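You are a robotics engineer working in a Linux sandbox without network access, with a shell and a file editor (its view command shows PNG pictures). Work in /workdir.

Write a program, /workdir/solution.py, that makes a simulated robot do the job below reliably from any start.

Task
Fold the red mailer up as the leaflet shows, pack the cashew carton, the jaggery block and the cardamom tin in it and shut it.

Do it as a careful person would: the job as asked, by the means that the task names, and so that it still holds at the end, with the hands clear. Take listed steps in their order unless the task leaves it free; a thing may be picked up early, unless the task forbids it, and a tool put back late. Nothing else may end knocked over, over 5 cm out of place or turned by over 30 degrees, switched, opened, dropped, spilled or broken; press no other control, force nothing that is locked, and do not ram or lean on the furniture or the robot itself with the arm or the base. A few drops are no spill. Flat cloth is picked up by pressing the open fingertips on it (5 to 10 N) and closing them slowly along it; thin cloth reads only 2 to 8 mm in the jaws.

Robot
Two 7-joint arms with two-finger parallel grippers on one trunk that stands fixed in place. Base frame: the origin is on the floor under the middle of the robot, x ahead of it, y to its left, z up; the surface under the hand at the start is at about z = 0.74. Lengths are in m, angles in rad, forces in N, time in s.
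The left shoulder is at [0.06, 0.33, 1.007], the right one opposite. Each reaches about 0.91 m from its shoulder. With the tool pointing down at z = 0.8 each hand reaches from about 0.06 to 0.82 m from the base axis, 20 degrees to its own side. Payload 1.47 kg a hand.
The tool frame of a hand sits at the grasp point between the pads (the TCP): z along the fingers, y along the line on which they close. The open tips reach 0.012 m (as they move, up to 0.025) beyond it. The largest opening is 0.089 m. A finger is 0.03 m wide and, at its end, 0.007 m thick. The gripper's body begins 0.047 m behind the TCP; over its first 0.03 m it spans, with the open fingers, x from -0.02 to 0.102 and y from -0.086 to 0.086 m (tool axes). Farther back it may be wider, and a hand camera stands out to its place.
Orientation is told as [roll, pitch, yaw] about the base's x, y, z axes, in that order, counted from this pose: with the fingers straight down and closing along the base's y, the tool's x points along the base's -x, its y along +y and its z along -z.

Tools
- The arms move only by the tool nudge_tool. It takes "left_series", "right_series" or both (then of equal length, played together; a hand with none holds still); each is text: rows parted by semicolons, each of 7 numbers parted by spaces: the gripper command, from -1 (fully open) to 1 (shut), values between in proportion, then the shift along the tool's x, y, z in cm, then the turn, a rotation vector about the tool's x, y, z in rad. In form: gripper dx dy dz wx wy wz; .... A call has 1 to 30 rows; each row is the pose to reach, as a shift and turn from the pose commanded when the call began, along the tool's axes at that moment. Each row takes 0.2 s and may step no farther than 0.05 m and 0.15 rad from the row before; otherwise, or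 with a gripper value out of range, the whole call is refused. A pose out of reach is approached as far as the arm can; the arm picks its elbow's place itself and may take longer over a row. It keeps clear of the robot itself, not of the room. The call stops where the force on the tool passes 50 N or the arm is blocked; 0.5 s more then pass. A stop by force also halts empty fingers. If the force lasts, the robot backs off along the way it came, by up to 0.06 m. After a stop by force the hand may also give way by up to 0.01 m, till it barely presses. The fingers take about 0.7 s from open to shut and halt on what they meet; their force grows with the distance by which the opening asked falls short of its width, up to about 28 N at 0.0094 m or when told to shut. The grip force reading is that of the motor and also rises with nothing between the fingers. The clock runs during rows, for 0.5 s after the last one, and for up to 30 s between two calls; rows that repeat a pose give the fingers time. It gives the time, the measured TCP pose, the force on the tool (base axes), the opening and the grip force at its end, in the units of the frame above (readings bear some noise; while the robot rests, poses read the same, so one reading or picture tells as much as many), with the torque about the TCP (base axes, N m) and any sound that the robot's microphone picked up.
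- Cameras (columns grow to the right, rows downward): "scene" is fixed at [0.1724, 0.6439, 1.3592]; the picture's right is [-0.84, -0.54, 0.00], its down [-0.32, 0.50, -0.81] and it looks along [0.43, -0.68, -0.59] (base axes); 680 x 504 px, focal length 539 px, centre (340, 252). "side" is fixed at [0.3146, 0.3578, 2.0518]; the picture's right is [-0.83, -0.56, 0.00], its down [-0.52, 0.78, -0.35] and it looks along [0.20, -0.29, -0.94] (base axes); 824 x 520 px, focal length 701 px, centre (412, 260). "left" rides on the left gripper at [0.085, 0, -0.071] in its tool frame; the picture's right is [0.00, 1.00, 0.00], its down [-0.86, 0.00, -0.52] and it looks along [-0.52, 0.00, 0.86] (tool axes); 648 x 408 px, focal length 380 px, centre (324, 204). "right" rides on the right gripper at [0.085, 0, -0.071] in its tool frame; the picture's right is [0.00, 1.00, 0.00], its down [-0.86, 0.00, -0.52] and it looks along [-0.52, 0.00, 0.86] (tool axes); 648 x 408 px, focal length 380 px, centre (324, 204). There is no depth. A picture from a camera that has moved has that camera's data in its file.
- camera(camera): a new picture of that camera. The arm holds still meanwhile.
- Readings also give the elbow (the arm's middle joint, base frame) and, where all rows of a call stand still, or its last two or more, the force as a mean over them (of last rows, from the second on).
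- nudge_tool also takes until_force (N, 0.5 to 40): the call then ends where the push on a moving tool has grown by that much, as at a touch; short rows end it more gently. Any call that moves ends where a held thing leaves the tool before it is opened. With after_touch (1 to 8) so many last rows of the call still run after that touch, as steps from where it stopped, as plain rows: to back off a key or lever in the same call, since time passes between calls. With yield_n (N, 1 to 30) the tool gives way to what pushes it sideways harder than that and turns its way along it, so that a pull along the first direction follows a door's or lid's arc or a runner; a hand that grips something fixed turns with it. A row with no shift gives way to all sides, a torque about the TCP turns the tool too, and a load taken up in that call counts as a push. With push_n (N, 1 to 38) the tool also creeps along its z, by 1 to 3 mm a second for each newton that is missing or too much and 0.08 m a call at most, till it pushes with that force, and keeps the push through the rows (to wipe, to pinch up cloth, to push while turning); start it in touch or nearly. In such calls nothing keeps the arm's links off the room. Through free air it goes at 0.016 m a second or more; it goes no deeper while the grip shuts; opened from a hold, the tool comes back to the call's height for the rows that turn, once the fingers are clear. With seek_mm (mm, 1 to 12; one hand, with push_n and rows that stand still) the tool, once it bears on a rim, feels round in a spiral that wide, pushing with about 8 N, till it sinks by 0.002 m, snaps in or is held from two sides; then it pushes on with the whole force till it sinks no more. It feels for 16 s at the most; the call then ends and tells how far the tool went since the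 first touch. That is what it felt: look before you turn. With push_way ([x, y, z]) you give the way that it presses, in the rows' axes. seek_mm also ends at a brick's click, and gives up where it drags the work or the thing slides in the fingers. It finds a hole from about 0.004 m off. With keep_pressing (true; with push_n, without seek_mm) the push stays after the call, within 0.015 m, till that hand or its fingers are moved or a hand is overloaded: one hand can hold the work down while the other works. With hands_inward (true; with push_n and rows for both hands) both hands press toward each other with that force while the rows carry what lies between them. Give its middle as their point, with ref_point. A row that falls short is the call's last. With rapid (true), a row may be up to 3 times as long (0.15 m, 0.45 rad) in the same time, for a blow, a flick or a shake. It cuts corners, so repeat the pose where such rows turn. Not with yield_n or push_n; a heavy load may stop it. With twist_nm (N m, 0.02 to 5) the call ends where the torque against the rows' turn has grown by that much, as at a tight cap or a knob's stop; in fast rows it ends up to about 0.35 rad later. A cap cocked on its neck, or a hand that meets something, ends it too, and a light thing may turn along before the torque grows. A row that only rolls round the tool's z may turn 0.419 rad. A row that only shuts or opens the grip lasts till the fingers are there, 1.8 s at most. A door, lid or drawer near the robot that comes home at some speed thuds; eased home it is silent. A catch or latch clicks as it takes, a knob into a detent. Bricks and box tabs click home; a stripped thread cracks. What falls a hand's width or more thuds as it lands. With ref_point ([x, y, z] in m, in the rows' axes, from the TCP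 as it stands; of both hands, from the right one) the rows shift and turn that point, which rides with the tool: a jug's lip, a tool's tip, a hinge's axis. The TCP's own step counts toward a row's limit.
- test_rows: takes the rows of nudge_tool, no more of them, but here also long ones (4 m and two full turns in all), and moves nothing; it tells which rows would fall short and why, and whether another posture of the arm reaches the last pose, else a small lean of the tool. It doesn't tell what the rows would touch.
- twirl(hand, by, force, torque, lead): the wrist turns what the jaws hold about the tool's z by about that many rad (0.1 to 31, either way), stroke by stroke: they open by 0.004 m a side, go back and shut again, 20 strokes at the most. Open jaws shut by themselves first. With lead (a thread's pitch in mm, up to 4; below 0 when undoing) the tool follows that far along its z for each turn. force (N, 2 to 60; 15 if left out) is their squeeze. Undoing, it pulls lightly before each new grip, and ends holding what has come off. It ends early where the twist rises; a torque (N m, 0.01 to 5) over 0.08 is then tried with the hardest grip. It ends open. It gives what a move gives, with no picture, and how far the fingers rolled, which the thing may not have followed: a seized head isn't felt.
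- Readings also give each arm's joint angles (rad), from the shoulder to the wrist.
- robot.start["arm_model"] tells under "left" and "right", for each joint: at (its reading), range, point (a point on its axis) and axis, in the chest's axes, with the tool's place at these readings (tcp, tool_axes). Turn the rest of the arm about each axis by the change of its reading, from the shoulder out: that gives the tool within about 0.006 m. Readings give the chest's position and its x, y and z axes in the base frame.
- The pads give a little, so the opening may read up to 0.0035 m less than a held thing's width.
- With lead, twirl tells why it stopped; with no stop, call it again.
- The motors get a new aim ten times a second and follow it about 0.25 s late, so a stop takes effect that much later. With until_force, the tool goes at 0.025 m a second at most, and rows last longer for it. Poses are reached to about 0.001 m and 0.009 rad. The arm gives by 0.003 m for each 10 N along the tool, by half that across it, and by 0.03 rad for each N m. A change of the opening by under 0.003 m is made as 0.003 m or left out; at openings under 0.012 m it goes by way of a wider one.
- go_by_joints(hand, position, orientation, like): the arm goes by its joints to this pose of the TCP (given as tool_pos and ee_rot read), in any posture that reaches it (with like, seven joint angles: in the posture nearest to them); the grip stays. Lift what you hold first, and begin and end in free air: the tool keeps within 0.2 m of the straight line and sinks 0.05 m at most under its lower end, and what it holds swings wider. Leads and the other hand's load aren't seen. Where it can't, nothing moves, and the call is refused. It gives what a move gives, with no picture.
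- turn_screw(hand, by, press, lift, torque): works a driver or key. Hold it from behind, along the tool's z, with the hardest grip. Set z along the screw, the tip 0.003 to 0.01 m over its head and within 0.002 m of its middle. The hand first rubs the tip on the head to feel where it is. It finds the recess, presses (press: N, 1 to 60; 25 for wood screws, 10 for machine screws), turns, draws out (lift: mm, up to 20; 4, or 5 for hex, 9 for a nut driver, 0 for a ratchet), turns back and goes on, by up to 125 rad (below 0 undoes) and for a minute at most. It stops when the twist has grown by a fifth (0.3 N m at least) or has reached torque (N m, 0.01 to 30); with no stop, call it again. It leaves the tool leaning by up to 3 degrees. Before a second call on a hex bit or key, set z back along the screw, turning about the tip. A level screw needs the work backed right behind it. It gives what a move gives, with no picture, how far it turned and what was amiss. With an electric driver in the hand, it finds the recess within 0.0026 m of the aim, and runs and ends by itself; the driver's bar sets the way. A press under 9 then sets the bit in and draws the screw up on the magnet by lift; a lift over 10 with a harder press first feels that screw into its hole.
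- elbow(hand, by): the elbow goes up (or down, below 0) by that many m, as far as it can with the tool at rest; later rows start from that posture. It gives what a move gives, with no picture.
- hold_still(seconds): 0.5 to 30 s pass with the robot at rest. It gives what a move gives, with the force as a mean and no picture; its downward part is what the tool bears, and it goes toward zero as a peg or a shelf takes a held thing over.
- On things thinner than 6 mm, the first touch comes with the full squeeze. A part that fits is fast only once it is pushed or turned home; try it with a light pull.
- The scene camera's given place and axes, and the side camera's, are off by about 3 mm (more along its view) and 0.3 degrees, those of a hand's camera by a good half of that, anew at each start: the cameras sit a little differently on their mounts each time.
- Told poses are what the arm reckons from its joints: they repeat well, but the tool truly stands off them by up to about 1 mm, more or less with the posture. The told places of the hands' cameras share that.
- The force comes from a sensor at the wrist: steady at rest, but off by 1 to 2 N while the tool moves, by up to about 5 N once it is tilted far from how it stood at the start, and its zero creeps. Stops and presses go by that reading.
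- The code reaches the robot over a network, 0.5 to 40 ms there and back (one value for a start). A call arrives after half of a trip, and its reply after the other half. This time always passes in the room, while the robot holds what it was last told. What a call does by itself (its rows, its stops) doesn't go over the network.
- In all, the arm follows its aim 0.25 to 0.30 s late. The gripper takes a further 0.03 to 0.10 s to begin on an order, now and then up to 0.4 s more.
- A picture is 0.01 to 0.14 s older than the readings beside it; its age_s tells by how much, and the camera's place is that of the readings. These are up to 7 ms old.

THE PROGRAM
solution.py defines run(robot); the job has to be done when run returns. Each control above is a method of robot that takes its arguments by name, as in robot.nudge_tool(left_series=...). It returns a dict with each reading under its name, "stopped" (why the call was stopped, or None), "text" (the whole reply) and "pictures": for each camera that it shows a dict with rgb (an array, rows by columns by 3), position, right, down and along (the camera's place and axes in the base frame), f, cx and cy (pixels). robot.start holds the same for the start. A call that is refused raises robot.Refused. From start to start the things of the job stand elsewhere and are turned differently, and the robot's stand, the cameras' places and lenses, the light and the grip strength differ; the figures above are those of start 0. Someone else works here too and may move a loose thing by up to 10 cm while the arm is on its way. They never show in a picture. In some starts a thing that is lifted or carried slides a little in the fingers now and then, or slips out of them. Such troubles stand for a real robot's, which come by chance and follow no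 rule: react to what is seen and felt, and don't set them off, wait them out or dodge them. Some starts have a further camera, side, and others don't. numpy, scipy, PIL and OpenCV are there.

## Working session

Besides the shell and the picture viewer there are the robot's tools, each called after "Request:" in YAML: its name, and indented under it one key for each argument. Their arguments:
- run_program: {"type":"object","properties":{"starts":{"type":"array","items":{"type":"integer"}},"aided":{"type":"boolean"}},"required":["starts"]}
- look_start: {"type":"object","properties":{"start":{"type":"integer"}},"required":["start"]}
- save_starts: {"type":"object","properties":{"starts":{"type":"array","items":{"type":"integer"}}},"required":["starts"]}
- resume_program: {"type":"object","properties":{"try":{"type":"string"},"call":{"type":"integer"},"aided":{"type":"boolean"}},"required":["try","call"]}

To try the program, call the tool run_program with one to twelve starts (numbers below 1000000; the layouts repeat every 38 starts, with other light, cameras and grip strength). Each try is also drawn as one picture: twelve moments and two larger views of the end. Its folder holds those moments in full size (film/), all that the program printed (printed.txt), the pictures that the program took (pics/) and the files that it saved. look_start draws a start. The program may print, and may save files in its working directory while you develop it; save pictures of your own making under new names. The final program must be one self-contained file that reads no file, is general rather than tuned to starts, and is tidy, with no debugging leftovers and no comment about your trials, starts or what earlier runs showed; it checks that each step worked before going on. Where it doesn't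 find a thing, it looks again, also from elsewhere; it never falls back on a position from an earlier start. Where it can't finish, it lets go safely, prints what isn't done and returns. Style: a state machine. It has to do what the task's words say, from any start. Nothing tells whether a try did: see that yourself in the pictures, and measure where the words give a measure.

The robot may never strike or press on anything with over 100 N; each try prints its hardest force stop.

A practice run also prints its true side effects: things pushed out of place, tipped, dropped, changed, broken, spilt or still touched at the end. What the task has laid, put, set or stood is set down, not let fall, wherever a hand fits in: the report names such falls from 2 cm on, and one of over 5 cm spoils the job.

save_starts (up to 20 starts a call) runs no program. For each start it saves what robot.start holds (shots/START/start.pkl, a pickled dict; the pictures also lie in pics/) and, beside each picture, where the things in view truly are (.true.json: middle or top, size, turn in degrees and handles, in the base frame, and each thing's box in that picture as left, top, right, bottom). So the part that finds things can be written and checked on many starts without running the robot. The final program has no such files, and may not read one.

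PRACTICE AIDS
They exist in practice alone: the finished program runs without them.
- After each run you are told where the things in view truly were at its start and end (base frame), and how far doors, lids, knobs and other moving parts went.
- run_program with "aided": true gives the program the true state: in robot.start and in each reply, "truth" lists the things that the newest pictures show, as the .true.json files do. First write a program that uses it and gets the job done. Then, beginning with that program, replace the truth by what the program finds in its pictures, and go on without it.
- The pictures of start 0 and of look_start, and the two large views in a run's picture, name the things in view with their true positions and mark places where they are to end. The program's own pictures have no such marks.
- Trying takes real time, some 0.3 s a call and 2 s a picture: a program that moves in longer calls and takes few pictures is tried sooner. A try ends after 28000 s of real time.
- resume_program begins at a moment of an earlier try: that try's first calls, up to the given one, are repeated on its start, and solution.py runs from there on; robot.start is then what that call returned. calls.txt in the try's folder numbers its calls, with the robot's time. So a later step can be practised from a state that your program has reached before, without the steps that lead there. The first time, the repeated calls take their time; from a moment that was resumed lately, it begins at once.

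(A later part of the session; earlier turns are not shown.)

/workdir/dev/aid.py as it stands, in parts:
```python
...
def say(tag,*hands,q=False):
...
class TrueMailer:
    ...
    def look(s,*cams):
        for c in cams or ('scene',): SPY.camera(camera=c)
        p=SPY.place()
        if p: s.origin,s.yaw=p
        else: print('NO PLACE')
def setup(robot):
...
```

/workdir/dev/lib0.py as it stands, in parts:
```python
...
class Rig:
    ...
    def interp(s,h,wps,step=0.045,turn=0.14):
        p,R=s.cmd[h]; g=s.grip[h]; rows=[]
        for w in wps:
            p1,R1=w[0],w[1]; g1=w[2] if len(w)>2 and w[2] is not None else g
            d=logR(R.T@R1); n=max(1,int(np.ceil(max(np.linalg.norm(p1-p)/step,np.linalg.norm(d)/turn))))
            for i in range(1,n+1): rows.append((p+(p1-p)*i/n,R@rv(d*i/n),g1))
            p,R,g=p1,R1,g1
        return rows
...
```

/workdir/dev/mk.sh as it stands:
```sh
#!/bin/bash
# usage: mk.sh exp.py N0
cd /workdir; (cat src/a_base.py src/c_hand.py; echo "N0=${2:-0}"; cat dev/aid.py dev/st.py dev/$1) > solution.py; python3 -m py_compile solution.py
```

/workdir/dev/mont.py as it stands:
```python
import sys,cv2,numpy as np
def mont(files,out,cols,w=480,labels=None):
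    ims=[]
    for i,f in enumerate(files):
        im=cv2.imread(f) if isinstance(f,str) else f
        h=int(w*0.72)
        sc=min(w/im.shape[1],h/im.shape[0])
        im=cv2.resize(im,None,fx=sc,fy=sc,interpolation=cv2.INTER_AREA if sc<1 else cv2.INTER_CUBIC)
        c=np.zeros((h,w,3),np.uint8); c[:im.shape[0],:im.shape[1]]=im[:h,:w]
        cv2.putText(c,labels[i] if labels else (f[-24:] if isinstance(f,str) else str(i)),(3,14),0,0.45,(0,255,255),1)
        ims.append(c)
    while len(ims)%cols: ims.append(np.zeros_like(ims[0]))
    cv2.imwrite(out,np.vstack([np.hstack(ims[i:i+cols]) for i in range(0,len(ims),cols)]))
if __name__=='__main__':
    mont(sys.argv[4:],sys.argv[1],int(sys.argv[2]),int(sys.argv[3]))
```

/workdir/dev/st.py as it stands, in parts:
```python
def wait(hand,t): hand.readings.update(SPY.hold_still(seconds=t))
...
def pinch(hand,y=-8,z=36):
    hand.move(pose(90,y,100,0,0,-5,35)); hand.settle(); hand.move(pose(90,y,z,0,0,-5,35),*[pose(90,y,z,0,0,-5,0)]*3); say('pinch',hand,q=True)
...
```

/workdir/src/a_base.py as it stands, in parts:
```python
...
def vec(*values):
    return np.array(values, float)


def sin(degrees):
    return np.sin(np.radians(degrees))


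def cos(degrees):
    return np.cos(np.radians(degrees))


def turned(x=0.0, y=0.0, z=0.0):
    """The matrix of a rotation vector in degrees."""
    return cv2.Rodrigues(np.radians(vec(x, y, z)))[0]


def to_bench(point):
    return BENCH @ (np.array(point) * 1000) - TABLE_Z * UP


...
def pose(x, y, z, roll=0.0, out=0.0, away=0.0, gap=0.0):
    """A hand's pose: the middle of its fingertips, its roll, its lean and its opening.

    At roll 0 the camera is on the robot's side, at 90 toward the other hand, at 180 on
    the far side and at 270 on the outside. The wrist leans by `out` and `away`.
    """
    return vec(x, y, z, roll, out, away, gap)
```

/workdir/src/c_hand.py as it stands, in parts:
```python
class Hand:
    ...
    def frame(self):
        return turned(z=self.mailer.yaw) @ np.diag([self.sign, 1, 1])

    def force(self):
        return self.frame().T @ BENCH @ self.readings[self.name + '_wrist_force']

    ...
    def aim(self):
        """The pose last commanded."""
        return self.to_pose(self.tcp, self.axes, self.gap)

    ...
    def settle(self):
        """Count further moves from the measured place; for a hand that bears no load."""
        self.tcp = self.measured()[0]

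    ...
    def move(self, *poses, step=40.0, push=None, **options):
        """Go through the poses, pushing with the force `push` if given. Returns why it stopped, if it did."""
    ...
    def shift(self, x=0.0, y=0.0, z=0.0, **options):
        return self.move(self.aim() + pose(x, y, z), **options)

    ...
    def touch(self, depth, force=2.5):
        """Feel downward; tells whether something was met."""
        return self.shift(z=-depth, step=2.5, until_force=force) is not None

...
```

Request:
resume_program:
  try: "032_start36"
  call: 208
  aided: true

```text
start 36: the program ran to its end; ended at 410 s after 14 calls; force stops 0; side effects: none; picture: runs/037_start36/film.png
truly, at the start (base frame, m): red mailer middle [0.502, 0.13, 0.741], turned -91.0 degrees; cashew carton middle [0.606, -0.249, 0.758], turned 29.0 degrees; red mailer inside top [0.506, 0.13, 0.743], turned -91.0 degrees; jaggery block middle [0.657, -0.329, 0.758], turned 36.0 degrees; cardamom tin middle [0.556, -0.168, 0.758], turned 32.0 degrees; red mailer front wall middle [0.409, 0.132, 0.741], turned to 0.0 degrees (shut 90.0, open 0.0); red mailer right front ear middle [0.409, 0.015, 0.741], turned to -0.0 degrees (shut 90.0, open 0.0); red mailer left front ear middle [0.412, 0.248, 0.741], turned to -0.0 degrees (shut 90.0, open 0.0); red mailer right inner wall middle [0.499, -0.071, 0.741], turned to 0.0 degrees (shut 90.0, open 0.0); red mailer right outer wall middle [0.5, 0.003, 0.741], turned to -0.0 degrees (shut 90.0, open 0.0); red mailer left outer wall middle [0.503, 0.258, 0.741], turned to -0.0 degrees (shut 90.0, open 0.0); goods board middle [0.606, -0.249, 0.744], turned 32.0 degrees; red mailer right wall top middle [0.5, -0.034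, 0.741], turned to 0.0 degrees (shut 90.0, open 0.0); red mailer left wall top middle [0.504, 0.295, 0.741], turned to 0.0 degrees (shut 90.0, open 0.0); red mailer back wall middle [0.595, 0.129, 0.741], turned to -0.0 degrees (shut 90.0, open 0.0); red mailer left inner wall middle [0.504, 0.332, 0.741], turned to 0.0 degrees (shut 90.0, open 0.0)
truly, at the end (base frame, m): red mailer middle [0.492, 0.174, 0.741], turned -87.0 degrees; cashew carton middle [0.606, -0.249, 0.758], turned 29.0 degrees; red mailer inside top [0.496, 0.174, 0.743], turned -87.0 degrees; jaggery block middle [0.657, -0.329, 0.758], turned 36.0 degrees; cardamom tin middle [0.556, -0.168, 0.758], turned 32.0 degrees; red mailer right wall top middle [0.497, 0.084, 0.81], turned to 86.2 degrees (shut 90.0, open 0.0); red mailer left wall top middle [0.487, 0.264, 0.81], turned to 82.0 degrees (shut 90.0, open 0.0); red mailer right lid wing middle [0.555, 0.07, 0.867], turned to -0.1 degrees (shut 90.0, open 0.0); red mailer left lid wing middle [0.542, 0.284, 0.867], turned to 1.4 degrees (shut 90.0, open 0.0); red mailer right inner wall middle [0.497, 0.088, 0.776], turned to 93.2 degrees (shut 90.0, open 0.0); red mailer right outer wall middle [0.497, 0.081, 0.776], turned to 89.6 degrees (shut 90.0, open 0.0); red mailer right front ear middle [0.464, 0.082, 0.775], turned to 89.5 degrees (shut 90.0, open 0.0); red mailer left inner wall middle [0.487, 0.26, 0.777], turned to 97.3 degrees (shut 90.0, open 0.0); red mailer left outer wall middle [0.487, 0.267, 0.776], turned to 89.6 degrees (shut 90.0, open 0.0); red mailer left front ear middle [0.454, 0.262, 0.775], turned to 89.5 degrees (shut 90.0, open 0.0); red mailer left back ear middle [0.52, 0.266, 0.775], turned to 89.5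 degrees (shut 90.0, open 0.0)
truly, parts that move: red mailer front wall turns from 90 (shut) to 0 (open) degrees: 0 at the start, 0 to 89 on the way, 89 at the end; red mailer right front ear turns from 90 (shut) to 0 (open) degrees: -0 at the start, -0 to 90 on the way, 89.5 at the end; red mailer left front ear turns from 90 (shut) to 0 (open) degrees: -0 at the start, -0 to 90 on the way, 89.5 at the end; red mailer right inner wall turns from 90 (shut) to 0 (open) degrees: 0 at the start, 0 to 124.4 on the way, 93.2 at the end; red mailer right outer wall turns from 90 (shut) to 0 (open) degrees: -0 at the start, -0 to 90.4 on the way, 89.6 at the end; red mailer left outer wall turns from 90 (shut) to 0 (open) degrees: -0 at the start, -0 to 90.3 on the way, 89.6 at the end; red mailer right wall top turns from 90 (shut) to 0 (open) degrees: 0 at the start, 0 to 86.2 on the way, 86.2 at the end; red mailer left wall top turns from 90 (shut) to 0 (open) degrees: 0 at the start, 0 to 82 on the way, 82 at the end
[209] leant r[86. 14.6 22.6] F[-0.7 0.7 0.4] w24.9 q[1. 0.6 -0.2 1.9 -0.3 0.4 -2.1] m[-1 0]-0 B=89 lfe=90 rfe=90 lO=90 lT=82 lI=98 rO=90 rT=43 rI=124 lW=1 F=88
[210] shut r[90. 13.3 20.1] F[-2.2 0.8 -0.1] w10.4 m[0 -1]-0 rT=56 rI=122 F=90
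[211] n8 5.2 r[90. 14. 17.3] F[-2.4 -0.5 8.1] w9.7 m[0 0]-0 rT=60 rI=120 F=88
[212] n16 5.1 r[89.9 14.1 17.] F[-2.5 0.2 11.9] w9.7 m[0 0]-0 rT=61
[213] n24 5.1 r[89.6 14.1 16.4] F[-3. 1.1 17.1] w9.7 m[0 0]+0 rT=62 rI=118 F=89
[214] n32 6.2 r[89.8 13.9 15.2] F[-3.5 0.9 19.5] w9.7 m[0 0]+0 rT=74 rI=106
  !! 215 ['heard: click, click']
[215] n40 6.1 r[89.8 13.9 14.3] F[-3.4 1.9 22.9] w10.1 m[0 -1]+0 rT=80 rI=100
[216] n48 6.3 r[89.8 13.8 14.] F[-2.3 0.1 29.4] w10.1 m[0 -1]+0 F=88
[217] open r[90.4 14. 18.5] F[0.8 0.8 -0.7] w35.5 m[-1 0]-0 F=89 rT=86 rI=93
[218] up m[-1 0]-0
[222] end m[0 0]+0 lI=97 L=4 F=88
```

```bash
cd /workdir && cat >> dev/st.py <<'E'
def pack(M,R,name,x,y,width,out,away,period):
    SPY.camera(camera='side'); t=SPY.T[name]
    c=R.frame().T@(to_bench(t['centre'])-M.origin); yaw=t['turn']+90-M.yaw if 'turn' in t else print(t)
    roll=(-yaw-10)%period+10 if period else 45
    lean=turned(z=-roll)@vec(0,away,0)
    g=pose(c[0],c[1],c[2]-0.5,roll,lean[0],lean[1],89)
    R.move(pose(220,-20,140,roll,0,0,89),g+pose(0,0,70)); say('over',R,q=True); SPY.camera(camera='right')
    R.move(g,step=15); g[6]=width-5; R.move(g,g,g); say(f'grip {R.readings["right_grasp_force"]}',R); R.loaded=True
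    R.move(g+pose(0,0,100),pose(x,min(y,0),115,0,out,away,g[6]),pose(x,y,60,0,out,away,g[6]),pose(x,y,24,0,out,away,g[6]),step=25); say('in',R,q=True)
    R.touch(16,2.5); say('down',R); R.loaded=False
    p=R.aim()+pose(0,0,1); p[6]=width+8; R.move(p,p); say('open',R)
    R.move(p+pose(100*sin(out),100*sin(away),100),step=20); t=SPY.T[name]; say(f"put {R.frame().T@(to_bench(t['centre'])-M.origin)}")
E
python3 -c "
import json;d=json.load(open('/workdir/shots/36/pics/000_side.true.json'));print([x for x in (d if isinstance(d,list) else d['things']) if 'cashew' in x['name'] or 'jagg' in x['name']])"
```

```text
[{'name': 'cashew carton', 'centre': [0.606, -0.249, 0.758], 'size': [0.075, 0.048, 0.021], 'yaw': 29.0, 'tilt': 0, 'foot_top_z': [0.748, 0.769], 'box': [519, 296, 553, 342]}, {'name': 'jaggery block', 'centre': [0.657, -0.329, 0.758], 'size': [0.048, 0.048, 0.021], 'yaw': 36.0, 'tilt': 0, 'foot_top_z': [0.748, 0.769], 'box': [574, 311, 603, 339]}]
```

```bash
cd /workdir && sed -i "s/yaw=t\['turn'\]+90-M.yaw if 'turn' in t else print(t)/yaw=t['yaw']+90-M.yaw/" dev/st.py && cat >> dev/st.py <<'E'
def wing_at(w,r=45):
    roll=np.interp(w,[40,120],[30,5]); a=w-roll
    off=1.35+max(15*abs(cos(a))+6.5*abs(sin(a)),8*abs(cos(a))+11.5*abs(sin(a)))
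    return pose(82.2+r*cos(w)+off*sin(w),57-r*sin(w)+off*cos(w),138,roll,np.interp(w,[30,90],[10,0]),np.interp(w,[90,140],[0,-10]))
def unpinch(hand):
    p=hand.aim(); p[6]=30; hand.move(p,p); hand.shift(0,-5,60)
def wing(hand,tops):
    hand.move(pose(200,-35,130,20),pose(200,95,138,30,10),wing_at(-15)); say('behind',hand,q=True)
    w0=-15
    for w in tops:
        hand.move(*[wing_at(x) for x in np.linspace(w0,w,5)[1:]]); say(f'w{w}',hand); w0=w
    wait(hand,5); say('dwelt',hand); SPY.camera(camera=hand.name)
    hand.move(*[wing_at(x) for x in np.linspace(w0,50,8)]); say('free',hand); hand.move(pose(150,-40,138,10))
E
cat > dev/e9.py <<'E'
def run(robot):
    M,L,R=setup(robot)
    L.move(pose(220,-20,130,20))
    pack(M,R,'cashew carton',0,29,75,0,-17,180)
    pack(M,R,'jaggery block',-33,-25,48,8,0,90)
    pack(M,R,'cardamom tin',33,-25,47,-8,0,0)
    SPY.camera(camera='right'); M.look()
    pinch(R,-35,42); wing(L,(30,60,100,130,150,165,178)); M.look('scene','side'); say('end')
E
dev/mk.sh e9.py 222
```

```text
(no output)
```

Request:
resume_program:
  try: "037_start36"
  call: 222
  aided: true

```text
start 36: the program ran to its end; ended at 490 s after 47 calls; force stops 1, the hardest at 51 N; side effects: parcel right side is still touched; parcel right inner is still touched; picture: runs/038_start36/film.png
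truly, at the start (base frame, m): red mailer middle [0.502, 0.13, 0.741], turned -91.0 degrees; cashew carton middle [0.606, -0.249, 0.758], turned 29.0 degrees; red mailer inside top [0.506, 0.13, 0.743], turned -91.0 degrees; jaggery block middle [0.657, -0.329, 0.758], turned 36.0 degrees; cardamom tin middle [0.556, -0.168, 0.758], turned 32.0 degrees; red mailer front wall middle [0.409, 0.132, 0.741], turned to 0.0 degrees (shut 90.0, open 0.0); red mailer right front ear middle [0.409, 0.015, 0.741], turned to -0.0 degrees (shut 90.0, open 0.0); red mailer left front ear middle [0.412, 0.248, 0.741], turned to -0.0 degrees (shut 90.0, open 0.0); red mailer right inner wall middle [0.499, -0.071, 0.741], turned to 0.0 degrees (shut 90.0, open 0.0); red mailer right outer wall middle [0.5, 0.003, 0.741], turned to -0.0 degrees (shut 90.0, open 0.0); red mailer left outer wall middle [0.503, 0.258, 0.741], turned to -0.0 degrees (shut 90.0, open 0.0); goods board middle [0.606, -0.249, 0.744], turned 32.0 degrees; red mailer right wall top middle [0.5, -0.034, 0.741], turned to 0.0 degrees (shut 90.0, open 0.0); red mailer left wall top middle [0.504, 0.295, 0.741], turned to 0.0 degrees (shut 90.0, open 0.0); red mailer back wall middle [0.595, 0.129, 0.741], turned to -0.0 degrees (shut 90.0, open 0.0); red mailer left inner wall middle [0.504, 0.332, 0.741], turned to 0.0 degrees (shut 90.0, open 0.0)
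truly, at the end (base frame, m): red mailer middle [0.501, 0.168, 0.747], turned -82.0 degrees; cashew carton middle [0.527, 0.156, 0.759], turned 93.0 degrees; red mailer inside top [0.505, 0.169, 0.748], turned -82.0 degrees; jaggery block middle [0.469, 0.191, 0.759], turned 92.0 degrees; red mailer right front ear middle [0.48, 0.073, 0.775], turned to 89.5 degrees (shut 90.0, open 0.0); red mailer right wall top middle [0.512, 0.076, 0.812], turned to 85.9 degrees (shut 90.0, open 0.0); red mailer right inner wall middle [0.512, 0.081, 0.779], turned to 94.5 degrees (shut 90.0, open 0.0); red mailer right outer wall middle [0.513, 0.074, 0.778], turned to 89.7 degrees (shut 90.0, open 0.0); red mailer right back ear middle [0.545, 0.082, 0.777], turned to 89.5 degrees (shut 90.0, open 0.0); red mailer front wall middle [0.441, 0.159, 0.778], turned to 89.4 degrees (shut 90.0, open 0.0); red mailer left lid wing middle [0.516, 0.27, 0.873], turned to 35.4 degrees (shut 90.0, open 0.0); red mailer right lid wing middle [0.559, 0.064, 0.869], turned to 0.2 degrees (shut 90.0, open 0.0); red mailer left wall top middle [0.487, 0.255, 0.817], turned to 95.0 degrees (shut 90.0, open 0.0); red mailer back wall middle [0.558, 0.175, 0.783], turned to 91.1 degrees (shut 90.0, open 0.0); red mailer lid middle [0.544, 0.17, 0.872], turned to 9.7 degrees (shut 90.0, open 0.0); red mailer left outer wall middle [0.487, 0.259, 0.784], turned to 89.6 degrees (shut 90.0, open 0.0)
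truly, parts that move: red mailer front wall turns from 90 (shut) to 0 (open) degrees: 0 at the start, 0 to 89.4 on the way, 89.4 at the end; red mailer right front ear turns from 90 (shut) to 0 (open) degrees: -0 at the start, -0 to 90 on the way, 89.5 at the end; red mailer left front ear turns from 90 (shut) to 0 (open) degrees: -0 at the start, -0 to 90 on the way, 89.5 at the end; red mailer right inner wall turns from 90 (shut) to 0 (open) degrees: 0 at the start, 0 to 124.4 on the way, 94.5 at the end; red mailer right outer wall turns from 90 (shut) to 0 (open) degrees: -0 at the start, -0 to 90.4 on the way, 89.7 at the end; red mailer left outer wall turns from 90 (shut) to 0 (open) degrees: -0 at the start, -0 to 90.4 on the way, 89.6 at the end; red mailer right wall top turns from 90 (shut) to 0 (open) degrees: 0 at the start, 0 to 86.2 on the way, 85.9 at the end; red mailer left wall top turns from 90 (shut) to 0 (open) degrees: 0 at the start, 0 to 95.5 on the way, 95 at the end
[225] over r[429.3 90.8 87.] F[0.7 0.9 -0.2] w88.7 q[0.7 0.4 -0.5 2. -0.2 0.7 -1.7] m[0 0]-0 F=89 B=89 lfe=90 lO=90 lT=82 lI=97 rT=86 L=4 rO=89
[228] grip 12.7 r[428.9 90. 16.7] F[0.5 1. -0.9] w73.9 m[0 0]-0
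[229] in r[0. 29.1 23.8] F[0. 0.7 -0.4] w73.9 q[1. 0.8 -0.1 1.5 -0.2 0.7 -2.1] m[-13 3]+4
[230] down r[-0.1 28.4 9.2] F[-0.1 0.6 -0.2] w73.9 m[-13 3]+4
[231] open r[-0.2 28.4 11.2] F[-1.2 0.6 2.] w83.6 m[-11 3]+5
[232] put [2.45 26.91 13.] m[-10 2]+5
[234] over r[511. 139.4 86.8] F[0.4 0.6 -0.6] w86.4 q[0.3 0.6 -0.3 1.6 0.2 1. -2.3] m[-10 2]+5
[237] grip 18.2 r[511.5 138.8 17.] F[0.4 0.7 -0.9] w48.1 m[-10 2]+5
[239] in r[-32.4 -24.2 24.3] F[0.6 0.4 -0.3] w48.1 q[0.9 0.8 0. 1.4 0.1 0.8 -2.4] m[-14 5]+6
[240] down r[-32.7 -24.2 11.1] F[0.5 0.6 0.3] w48.1 m[-14 5]+6
[241] open r[-32.6 -24.3 11.7] F[0.3 0.6 0.1] w56.4 m[-14 5]+6
[242] put [-32.4 -25.3 13.] m[-14 5]+6
[244] over r[344.9 46.2 87.2] F[-0.2 0.8 -0.4] w88.7 q[0.6 0.4 -0.3 2. 0.1 0.8 -2.2] m[-14 5]+6
[247] grip 18.4 r[345.2 45.4 17.1] F[0.1 0.6 -0.4] w46.7 m[-14 5]+6
[248] in r[32.7 -25.4 23.7] F[0.4 0.9 -0.4] w46.7 q[0.9 0.8 -0. 1.4 -0.1 1.1 -2.3] m[-13 3]+6
[249] down r[32.6 -25. 9.4] F[0.5 0.7 -0.1] w46.7 m[-13 3]+6
[250] open r[32.8 -25.4 11.5] F[-1.2 1.2 1.8] w55.3 m[-11 3]+6
[251] put [34.66 -25.9 13.] m[-10 3]+6
[255] pinch r[90.4 -35.5 42.1] F[0.9 -0.3 0.4] w9.7 q[0.8 0.5 -0. 1.8 -0.1 0.7 -2.4] m[0 0]-0 rfe=90 rI=94
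[256] behind l[122.2 84.4 137.5] F[0. 0. 0.1] q[0.1 0.2 -0.1 2.1 0.2 0.9 -2.7] m[0 0]-0
[257] w30 l[128.9 48.4 137.8] F[0.3 0.9 0.3] m[0 -1]+0 L=15 lW=7
[258] w60 l[120.9 28. 137.8] F[3.4 2.9 1.] m[0 -3]+1 L=21 lW=19
[259] w100 l[96.7 14.7 143.2] F[18.4 9.1 7.3] m[3 -3]+2 tilt3 lT=94 lW=55 K=9
[260] w130 l[81.6 22.3 149.7] F[34. 14.4 17.] m[7 -2]+2 tilt5 lW=59
[261] w150 l[71.5 29.8 152.1] F[40.5 12.1 21.5] m[12 2]+0 tilt6 K=12
  !! 262 ['stopped in row 4 (left hand): the force on the tool passed its limit at 51 N (the readings are from after the stop); the commanded pose is now the measured one']
[262] w165 l[69.5 34.9 153.] F[3.7 2.6 0.2] m[15 5]-0 tilt5 lW=55 K=4
[263] w178 l[53. 45.8 150.1] F[30.7 5.4 20.8] m[26 11]-3 tilt5 lW=60 K=9
[264] dwelt l[50.5 45.7 148.] F[25.2 7.1 16.2] m[30 13]-3 tilt5 lW=64
[266] free l[122.5 33.3 138.7] F[0. -0.1 -0.1] m[16 7]-1 tilt3 rbe=90 lW=35
[269] end m[0 0]+0 tilt3 L=10
```

```bash
cd /workdir; ls runs/038_start36/pics/*png; python3 dev/mont.py /tmp/m.png 2 648 $(ls runs/038_start36/pics/*png | tail -4)
```

```text
runs/038_start36/pics/272_side.png
runs/038_start36/pics/274_side.png
runs/038_start36/pics/277_right.png
runs/038_start36/pics/284_side.png
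runs/038_start36/pics/286_right.png
runs/038_start36/pics/295_side.png
runs/038_start36/pics/297_right.png
runs/038_start36/pics/304_right.png
runs/038_start36/pics/305_scene.png
runs/038_start36/pics/317_left.png
runs/038_start36/pics/321_scene.png
runs/038_start36/pics/322_side.png
```

View /tmp/m.png

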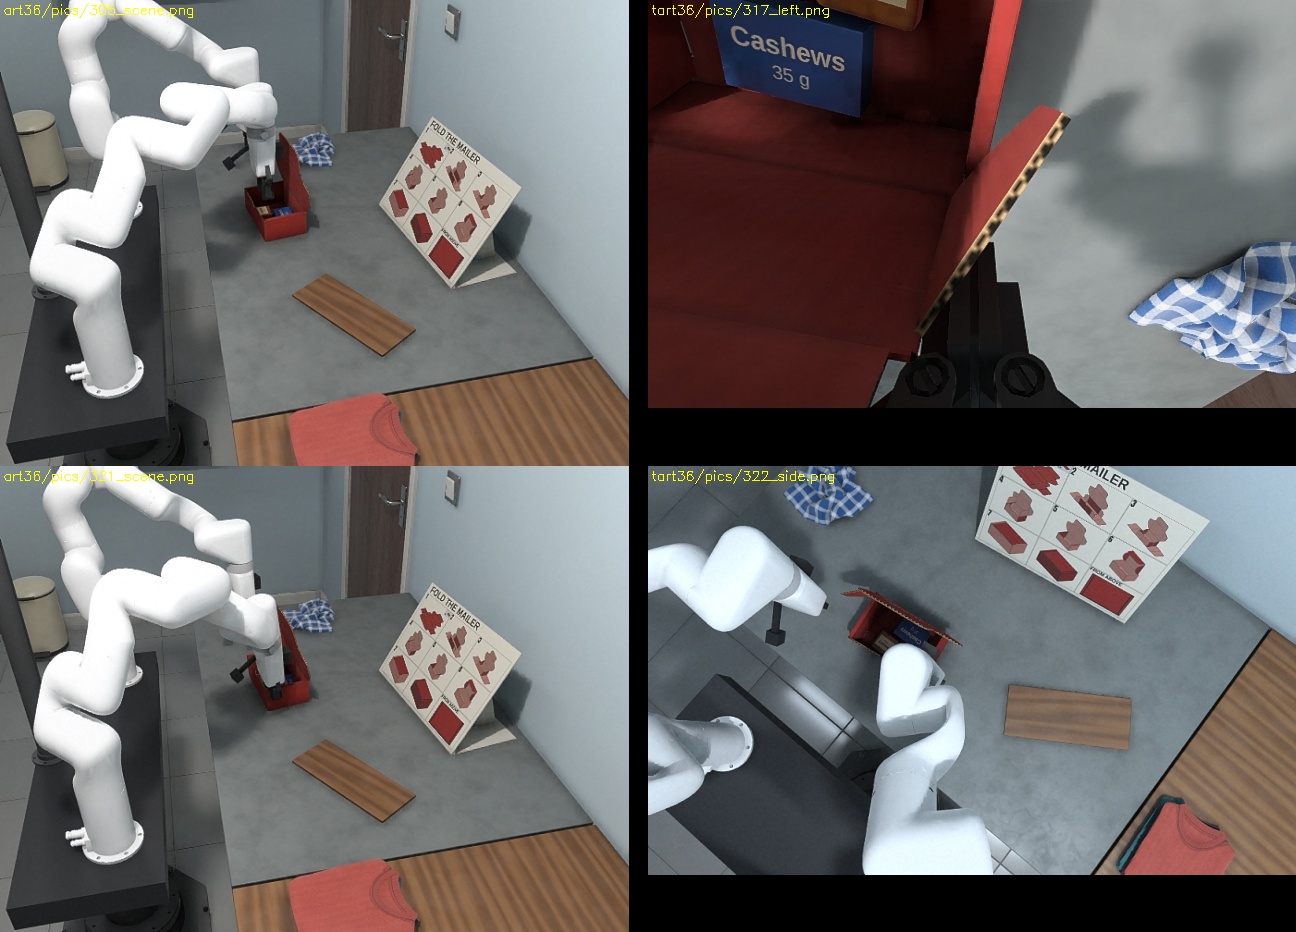

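```bash
cd /workdir && cat >> dev/st.py <<'E'
WING=np.array([(-10,142,88),(0,142,75),(20,139,56),(37,133,40),(45,133,14),(60,124,0),(75,109,-7),(90,95,-6),(110,74,-4),(130,56,5),(150,44,18),(170,38,34),(190,38,50)])
def wing_at(w):
    return pose(np.interp(w,WING[:,0],WING[:,1]),np.interp(w,WING[:,0],WING[:,2]),121,3,0,np.interp(w,[110,150],[0,-8]))
def wing(hand,tops):
    hand.move(pose(205,-35,130,20),pose(205,100,125,20),wing_at(-10)); say('behind',hand,q=True)
    w0=-10
    for w in tops:
        hand.move(*[wing_at(x) for x in np.linspace(w0,w,5)[1:]]); say(f'w{w}',hand); w0=w
        if np.linalg.norm(hand.force())>7: break
    wait(hand,5); say('dwelt',hand); SPY.camera(camera=hand.name)
    hand.move(*[wing_at(x) for x in np.linspace(w0,50,8)]); say('free',hand); hand.move(pose(150,-40,138,10))
E
cat > dev/e9.py <<'E'
def run(robot):
    M,L,R=setup(robot); R.gap=0; M.look('scene','side')
    wing(L,(20,37,45,60,75,90,130,150,160,170,180,190)); M.look('scene','side'); say('end')
    pinch(L,-35,42); unpinch(R)
    wing(R,(20,37,45,60,75,90,130,150,160,170,180,190)); M.look('scene','side'); say('end')
E
dev/mk.sh e9.py 255
```

```text
(no output)
```

Request:
resume_program:
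  try: "038_start36"
  call: 255
  aided: true

```text
start 36: the program ran to its end; ended at 509 s after 28 calls; force stops 0; side effects: parcel left side is still touched; parcel left inner is still touched; picture: runs/039_start36/film.png
truly, at the start (base frame, m): red mailer middle [0.502, 0.13, 0.741], turned -91.0 degrees; cashew carton middle [0.606, -0.249, 0.758], turned 29.0 degrees; red mailer inside top [0.506, 0.13, 0.743], turned -91.0 degrees; jaggery block middle [0.657, -0.329, 0.758], turned 36.0 degrees; cardamom tin middle [0.556, -0.168, 0.758], turned 32.0 degrees; red mailer front wall middle [0.409, 0.132, 0.741], turned to 0.0 degrees (shut 90.0, open 0.0); red mailer right front ear middle [0.409, 0.015, 0.741], turned to -0.0 degrees (shut 90.0, open 0.0); red mailer left front ear middle [0.412, 0.248, 0.741], turned to -0.0 degrees (shut 90.0, open 0.0); red mailer right inner wall middle [0.499, -0.071, 0.741], turned to 0.0 degrees (shut 90.0, open 0.0); red mailer right outer wall middle [0.5, 0.003, 0.741], turned to -0.0 degrees (shut 90.0, open 0.0); red mailer left outer wall middle [0.503, 0.258, 0.741], turned to -0.0 degrees (shut 90.0, open 0.0); goods board middle [0.606, -0.249, 0.744], turned 32.0 degrees; red mailer right wall top middle [0.5, -0.034, 0.741], turned to 0.0 degrees (shut 90.0, open 0.0); red mailer left wall top middle [0.504, 0.295, 0.741], turned to 0.0 degrees (shut 90.0, open 0.0); red mailer back wall middle [0.595, 0.129, 0.741], turned to -0.0 degrees (shut 90.0, open 0.0); red mailer left inner wall middle [0.504, 0.332, 0.741], turned to 0.0 degrees (shut 90.0, open 0.0)
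truly, at the end (base frame, m): red mailer middle [0.494, 0.184, 0.742], turned -81.0 degrees; cashew carton middle [0.517, 0.174, 0.754], turned 95.0 degrees; red mailer inside top [0.498, 0.185, 0.743], turned -81.0 degrees; jaggery block middle [0.459, 0.207, 0.754], turned 94.0 degrees; cardamom tin middle [0.467, 0.138, 0.753], turned 78.0 degrees; red mailer left front ear middle [0.447, 0.268, 0.774], turned to 89.5 degrees (shut 90.0, open 0.0); red mailer left wall top middle [0.479, 0.273, 0.81], turned to 90.1 degrees (shut 90.0, open 0.0); red mailer left inner wall middle [0.48, 0.27, 0.776], turned to 90.3 degrees (shut 90.0, open 0.0); red mailer left outer wall middle [0.479, 0.276, 0.776], turned to 89.7 degrees (shut 90.0, open 0.0); red mailer left lid wing middle [0.516, 0.295, 0.865], turned to 19.3 degrees (shut 90.0, open 0.0); red mailer right lid wing middle [0.55, 0.086, 0.865], turned to 20.1 degrees (shut 90.0, open 0.0); red mailer front wall middle [0.435, 0.175, 0.775], turned to 89.5 degrees (shut 90.0, open 0.0); red mailer right wall top middle [0.508, 0.095, 0.81], turned to 87.5 degrees (shut 90.0, open 0.0); red mailer back wall middle [0.551, 0.194, 0.776], turned to 91.0 degrees (shut 90.0, open 0.0); red mailer lid middle [0.541, 0.192, 0.866], turned to 8.8 degrees (shut 90.0, open 0.0); red mailer right front ear middle [0.476, 0.09, 0.774], turned to 89.5 degrees (shut 90.0, open 0.0)
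truly, parts that move: red mailer front wall turns from 90 (shut) to 0 (open) degrees: 0 at the start, 0 to 89.5 on the way, 89.5 at the end; red mailer right front ear turns from 90 (shut) to 0 (open) degrees: -0 at the start, -0 to 90 on the way, 89.5 at the end; red mailer left front ear turns from 90 (shut) to 0 (open) degrees: -0 at the start, -0 to 90.1 on the way, 89.5 at the end; red mailer right inner wall turns from 90 (shut) to 0 (open) degrees: 0 at the start, 0 to 94.6 on the way, 91.9 at the end; red mailer right outer wall turns from 90 (shut) to 0 (open) degrees: -0 at the start, -0 to 90.4 on the way, 90.3 at the end; red mailer left outer wall turns from 90 (shut) to 0 (open) degrees: -0 at the start, -0 to 90.4 on the way, 89.7 at the end; red mailer right wall top turns from 90 (shut) to 0 (open) degrees: 0 at the start, 0 to 88.5 on the way, 87.5 at the end; red mailer left wall top turns from 90 (shut) to 0 (open) degrees: 0 at the start, 0 to 90.1 on the way, 90.1 at the end
[258] behind l[141.7 87.7 121.4] F[-0.1 0.3 -0.3] q[0.1 0.2 -0.1 2.1 0. 0.9 -3.] m[0 0]+0 F=89 B=89 rfe=90 lbe=90 lO=90 lT=82 rO=90 rT=86 rI=94 L=6
[259] w20 l[138.4 55.7 120.9] F[0.4 1. 0.4] m[0 -1]+0 lI=97 lW=7
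[260] w37 l[132.9 39.9 121.1] F[1.8 1.6 0.1] m[0 -2]+1 L=19 lW=14
[261] w45 l[132.7 15. 121.3] F[0.6 3.8 0.3] m[-1 -6]+3 lT=85 lI=95 lW=30
[262] w60 l[127. 2.3 123.3] F[6.9 5.8 2.3] m[-1 -9]+5 tilt1 lfe=90 lT=89 lI=91 lW=38
[263] dwelt l[125.7 2.2 123.2] F[5.8 5.3 2.] m[-1 -9]+5 tilt1 B=92
[265] free l[129.6 8.7 121.7] F[0.4 2.3 0.1] m[0 -5]+2 rbe=90
[268] end m[0 0]+0 L=8 lW=19
[270] pinch l[91. -34.6 42.4] F[0. -0.2 0.2] w9.7 q[0.1 -0. 0. 2.6 -0.1 0.5 -2.8] m[0 -1]-0
[273] behind r[143.2 88.7 120.6] F[0.1 1.1 -0.4] q[0.6 0.8 -0. 1.1 0. 1.2 -2.6] m[0 0]+0
[274] w20 r[140.2 56.2 120.8] F[1. 1.2 0.1] m[0 -1]-0 rW=7
[275] w37 r[134.4 40.6 120.8] F[1.2 2.2 -0.1] m[0 -2]-1 rW=13
[276] w45 r[134.2 15.5 120.8] F[0.6 4.4 -0.2] m[2 -4]-2 rW=31
[277] w60 r[129. 3.2 121.7] F[4.8 5.2 1.2] m[2 -8]-4 tilt1 rW=39
[278] dwelt r[128.3 2.3 121.7] F[4.2 4.9 1.3] m[2 -7]-4 tilt1
[280] free r[130.6 9.4 120.8] F[0.6 1.8 0.2] m[0 -4]-1
[283] end m[0 0]+0 rW=20
```

```bash
cd /workdir && cat >> dev/st.py <<'E'
def wing_grip(w,gap,d=42,lean=25): return pose(82.2+d*cos(w),59-d*sin(w),133,90+w,lean*cos(w),-lean*sin(w),gap)
def twist(hand):
    hand.move(pose(205,-35,150,60,0,0,40),wing_grip(0,40,85)+pose(0,-4,30)); hand.settle(); hand.move(wing_grip(0,40)-pose(0,4,0),wing_grip(0,0),wing_grip(0,0)); say('gripped',hand,q=True)
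    for a,b in ((0,45),(45,90),(90,125)):
        hand.move(*[wing_grip(w,0) for w in np.linspace(a,b,8)[1:]]); say(f'tw{b}',hand,q=True)
    hand.move(*[wing_grip(w,0) for w in np.linspace(125,62,9)[1:]],wing_grip(62,25),wing_grip(62,25,90)); say('let go')
WING=np.array([(45,140,0),(60,124,-2),(75,109,-4),(90,95,-2),(110,74,2),(130,56,12),(150,46,28),(170,42,44),(190,42,60)])
def wing(hand,tops):
    hand.move(pose(200,-30,140,150),pose(200,-30,130,20),wing_at(45)); say('beside',hand,q=True)
    w0=45
    for w in tops:
        hand.move(*[wing_at(x) for x in np.linspace(w0,w,5)[1:]]); say(f'w{w}',hand); w0=w
        if np.linalg.norm(hand.force())>7: break
    wait(hand,5); say('dwelt',hand); SPY.camera(camera=hand.name)
    hand.move(*[wing_at(x) for x in np.linspace(w0,45,8)]); say('free',hand); hand.move(pose(150,-40,138,10))
E
cat > dev/e9.py <<'E'
def run(robot):
    M,L,R=setup(robot); R.gap=0; M.look('scene','side')
    twist(L); wing(L,(75,90,130,150,160,170,180,190)); M.look('scene','side'); say('end')
    pinch(L,-35,42); unpinch(R)
    twist(R); wing(R,(75,90,130,150,160,170,180,190)); M.look('scene','side'); say('end')
E
dev/mk.sh e9.py 255
```

```text
(no output)
```

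Request:
resume_program:
  try: "038_start36"
  call: 255
  aided: true

```text
start 36: the program ran to its end; ended at 551 s after 40 calls; force stops 0; side effects: parcel left dust is still touched; parcel left side is still touched; parcel left inner is still touched; picture: runs/040_start36/film.png
truly, at the start (base frame, m): red mailer middle [0.502, 0.13, 0.741], turned -91.0 degrees; cashew carton middle [0.606, -0.249, 0.758], turned 29.0 degrees; red mailer inside top [0.506, 0.13, 0.743], turned -91.0 degrees; jaggery block middle [0.657, -0.329, 0.758], turned 36.0 degrees; cardamom tin middle [0.556, -0.168, 0.758], turned 32.0 degrees; red mailer front wall middle [0.409, 0.132, 0.741], turned to 0.0 degrees (shut 90.0, open 0.0); red mailer right front ear middle [0.409, 0.015, 0.741], turned to -0.0 degrees (shut 90.0, open 0.0); red mailer left front ear middle [0.412, 0.248, 0.741], turned to -0.0 degrees (shut 90.0, open 0.0); red mailer right inner wall middle [0.499, -0.071, 0.741], turned to 0.0 degrees (shut 90.0, open 0.0); red mailer right outer wall middle [0.5, 0.003, 0.741], turned to -0.0 degrees (shut 90.0, open 0.0); red mailer left outer wall middle [0.503, 0.258, 0.741], turned to -0.0 degrees (shut 90.0, open 0.0); goods board middle [0.606, -0.249, 0.744], turned 32.0 degrees; red mailer right wall top middle [0.5, -0.034, 0.741], turned to 0.0 degrees (shut 90.0, open 0.0); red mailer left wall top middle [0.504, 0.295, 0.741], turned to 0.0 degrees (shut 90.0, open 0.0); red mailer back wall middle [0.595, 0.129, 0.741], turned to -0.0 degrees (shut 90.0, open 0.0); red mailer left inner wall middle [0.504, 0.332, 0.741], turned to 0.0 degrees (shut 90.0, open 0.0)
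truly, at the end (base frame, m): red mailer middle [0.498, 0.187, 0.742], turned -80.0 degrees; cashew carton middle [0.523, 0.177, 0.754], turned 96.0 degrees; red mailer inside top [0.502, 0.187, 0.743], turned -80.0 degrees; jaggery block middle [0.466, 0.209, 0.754], turned 95.0 degrees; cardamom tin middle [0.472, 0.14, 0.753], turned 79.0 degrees; red mailer left front ear middle [0.45, 0.269, 0.774], turned to 89.6 degrees (shut 90.0, open 0.0); red mailer left wall top middle [0.482, 0.275, 0.81], turned to 82.5 degrees (shut 90.0, open 0.0); red mailer left inner wall middle [0.483, 0.272, 0.777], turned to 97.8 degrees (shut 90.0, open 0.0); red mailer left outer wall middle [0.481, 0.278, 0.776], turned to 90.0 degrees (shut 90.0, open 0.0); red mailer left lid wing middle [0.515, 0.285, 0.865], turned to 62.3 degrees (shut 90.0, open 0.0); red mailer front wall middle [0.44, 0.176, 0.775], turned to 89.5 degrees (shut 90.0, open 0.0); red mailer right lid wing middle [0.548, 0.102, 0.865], turned to 66.0 degrees (shut 90.0, open 0.0); red mailer right wall top middle [0.514, 0.098, 0.81], turned to 84.1 degrees (shut 90.0, open 0.0); red mailer back wall middle [0.557, 0.197, 0.776], turned to 87.7 degrees (shut 90.0, open 0.0); red mailer right front ear middle [0.482, 0.092, 0.774], turned to 89.5 degrees (shut 90.0, open 0.0); red mailer lid middle [0.554, 0.197, 0.867], turned to 7.2 degrees (shut 90.0, open 0.0)
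truly, parts that move: red mailer front wall turns from 90 (shut) to 0 (open) degrees: 0 at the start, 0 to 89.5 on the way, 89.5 at the end; red mailer right front ear turns from 90 (shut) to 0 (open) degrees: -0 at the start, -0 to 90 on the way, 89.5 at the end; red mailer left front ear turns from 90 (shut) to 0 (open) degrees: -0 at the start, -0 to 90 on the way, 89.6 at the end; red mailer right inner wall turns from 90 (shut) to 0 (open) degrees: 0 at the start, 0 to 95.3 on the way, 95.3 at the end; red mailer right outer wall turns from 90 (shut) to 0 (open) degrees: -0 at the start, -0 to 90.4 on the way, 89.6 at the end; red mailer left outer wall turns from 90 (shut) to 0 (open) degrees: -0 at the start, -0 to 90.4 on the way, 90 at the end; red mailer right wall top turns from 90 (shut) to 0 (open) degrees: 0 at the start, 0 to 86.1 on the way, 84.1 at the end; red mailer left wall top turns from 90 (shut) to 0 (open) degrees: 0 at the start, 0 to 82.5 on the way, 82.5 at the end
[259] gripped l[124.6 58.5 132.9] F[-0.1 -0.1 0.7] w3.2 q[-0. 0.1 -0.1 2.2 0.6 1. -1.9] m[0 0]+0 F=89 B=90 rfe=90 lO=90 lT=82 rO=90 rT=86 rI=94
[260] tw45 l[112.8 29.2 132.8] F[0.3 -0.1 0.3] w2.9 q[0. -0.2 -0. 2.6 0.6 0.4 -1.1] m[0 -1]+0 lI=97 lW=44
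[261] tw90 l[83. 17. 132.7] F[-0.3 -1.3 0.5] w2.9 q[-0.5 -0.3 0.7 2.7 0. 0.3 0.4] m[0 -1]+0 lW=90
[262] tw125 l[59.1 24.6 132.8] F[-1.1 -0.7 0.] w3.2 q[-1. -0.3 1.3 2.4 -0.2 0.6 1.3] m[0 -1]+0 lW=124
[263] let go m[-1 0]+0 lW=63
[265] beside l[140.8 -0.1 120.5] F[-0. 0.3 0.] q[0.1 -0.1 -0.1 2.4 -0. 0.8 -2.9] m[-1 0]+0
[266] w75 l[109.4 -4.3 120.4] F[0.2 -0.5 -0.3] m[0 0]+0 L=4 lW=78
[267] w90 l[95.5 -2.4 120.7] F[0.2 0. 0.] m[0 0]+0 lW=92
[268] w130 l[60.4 15.1 125.8] F[11.1 -0.6 7.9] m[4 10]-4 tilt4 lW=115
[269] dwelt l[60.1 15. 124.9] F[9.9 0.5 5.9] m[5 11]-5 tilt3
[271] free l[141.2 -0.6 120.5] F[-0.1 -0. 0.2] m[-1 0]-0 lfe=90 lW=64
[274] end m[0 0]+0
[276] pinch l[90.5 -34.2 43.5] F[1.5 -3.3 4.9] w9.7 q[0.2 -0. -0. 2.6 -0.1 0.4 -2.7] m[0 0]-0
[280] gripped r[123.6 58.7 133.2] F[-1.6 0.8 1.2] w3.6 q[0.6 0.5 -0.1 1.6 0.6 0.9 -1.5] m[0 2]+0 tilt1
[281] tw45 r[112. 28.6 132.7] F[1.7 1.2 -0.1] w3.2 q[1. 0.4 -0.3 2. 0.5 0.4 -0.7] m[1 1]-0 tilt1 rW=45
[282] tw90 r[82.5 16.3 133.] F[2. 1.6 -0.2] w3.2 q[1.6 0.5 -0.8 1.9 0.2 0.5 0.6] m[1 1]-1 tilt1 rW=90
[283] tw125 r[58.3 23.4 133.] F[2.6 0.4 1.] w3.2 q[1.6 0.8 -0.9 1.5 0.3 1. 1.2] m[1 1]-1 tilt1 rW=124
[284] let go m[0 1]-0 rW=63
[286] beside r[140.5 -0.3 121.2] F[0.8 0.7 -0.1] q[0.9 0.5 -0.2 1.6 0.1 1. -2.6] m[0 1]-0
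[287] w75 r[109.7 -4.4 120.5] F[1.1 0.1 -0.3] m[0 1]-0 rW=77
[288] w90 r[95.7 -3.1 120.9] F[1.2 0.7 -0.1] m[0 1]-0 rW=91
[289] w130 r[61.9 16.8 128.1] F[11.4 -0.3 8.2] m[-3 6]+3 tilt4 lW=71 rW=117
[290] dwelt r[61.7 17.1 127.3] F[10.7 0.6 7.] m[-4 6]+3 tilt4
[292] free r[140.5 -0.7 120.8] F[0.9 0.8 0.2] m[-3 3]+1 lbe=90 lW=62 rW=66 B=86
[295] end m[0 0]+0
```

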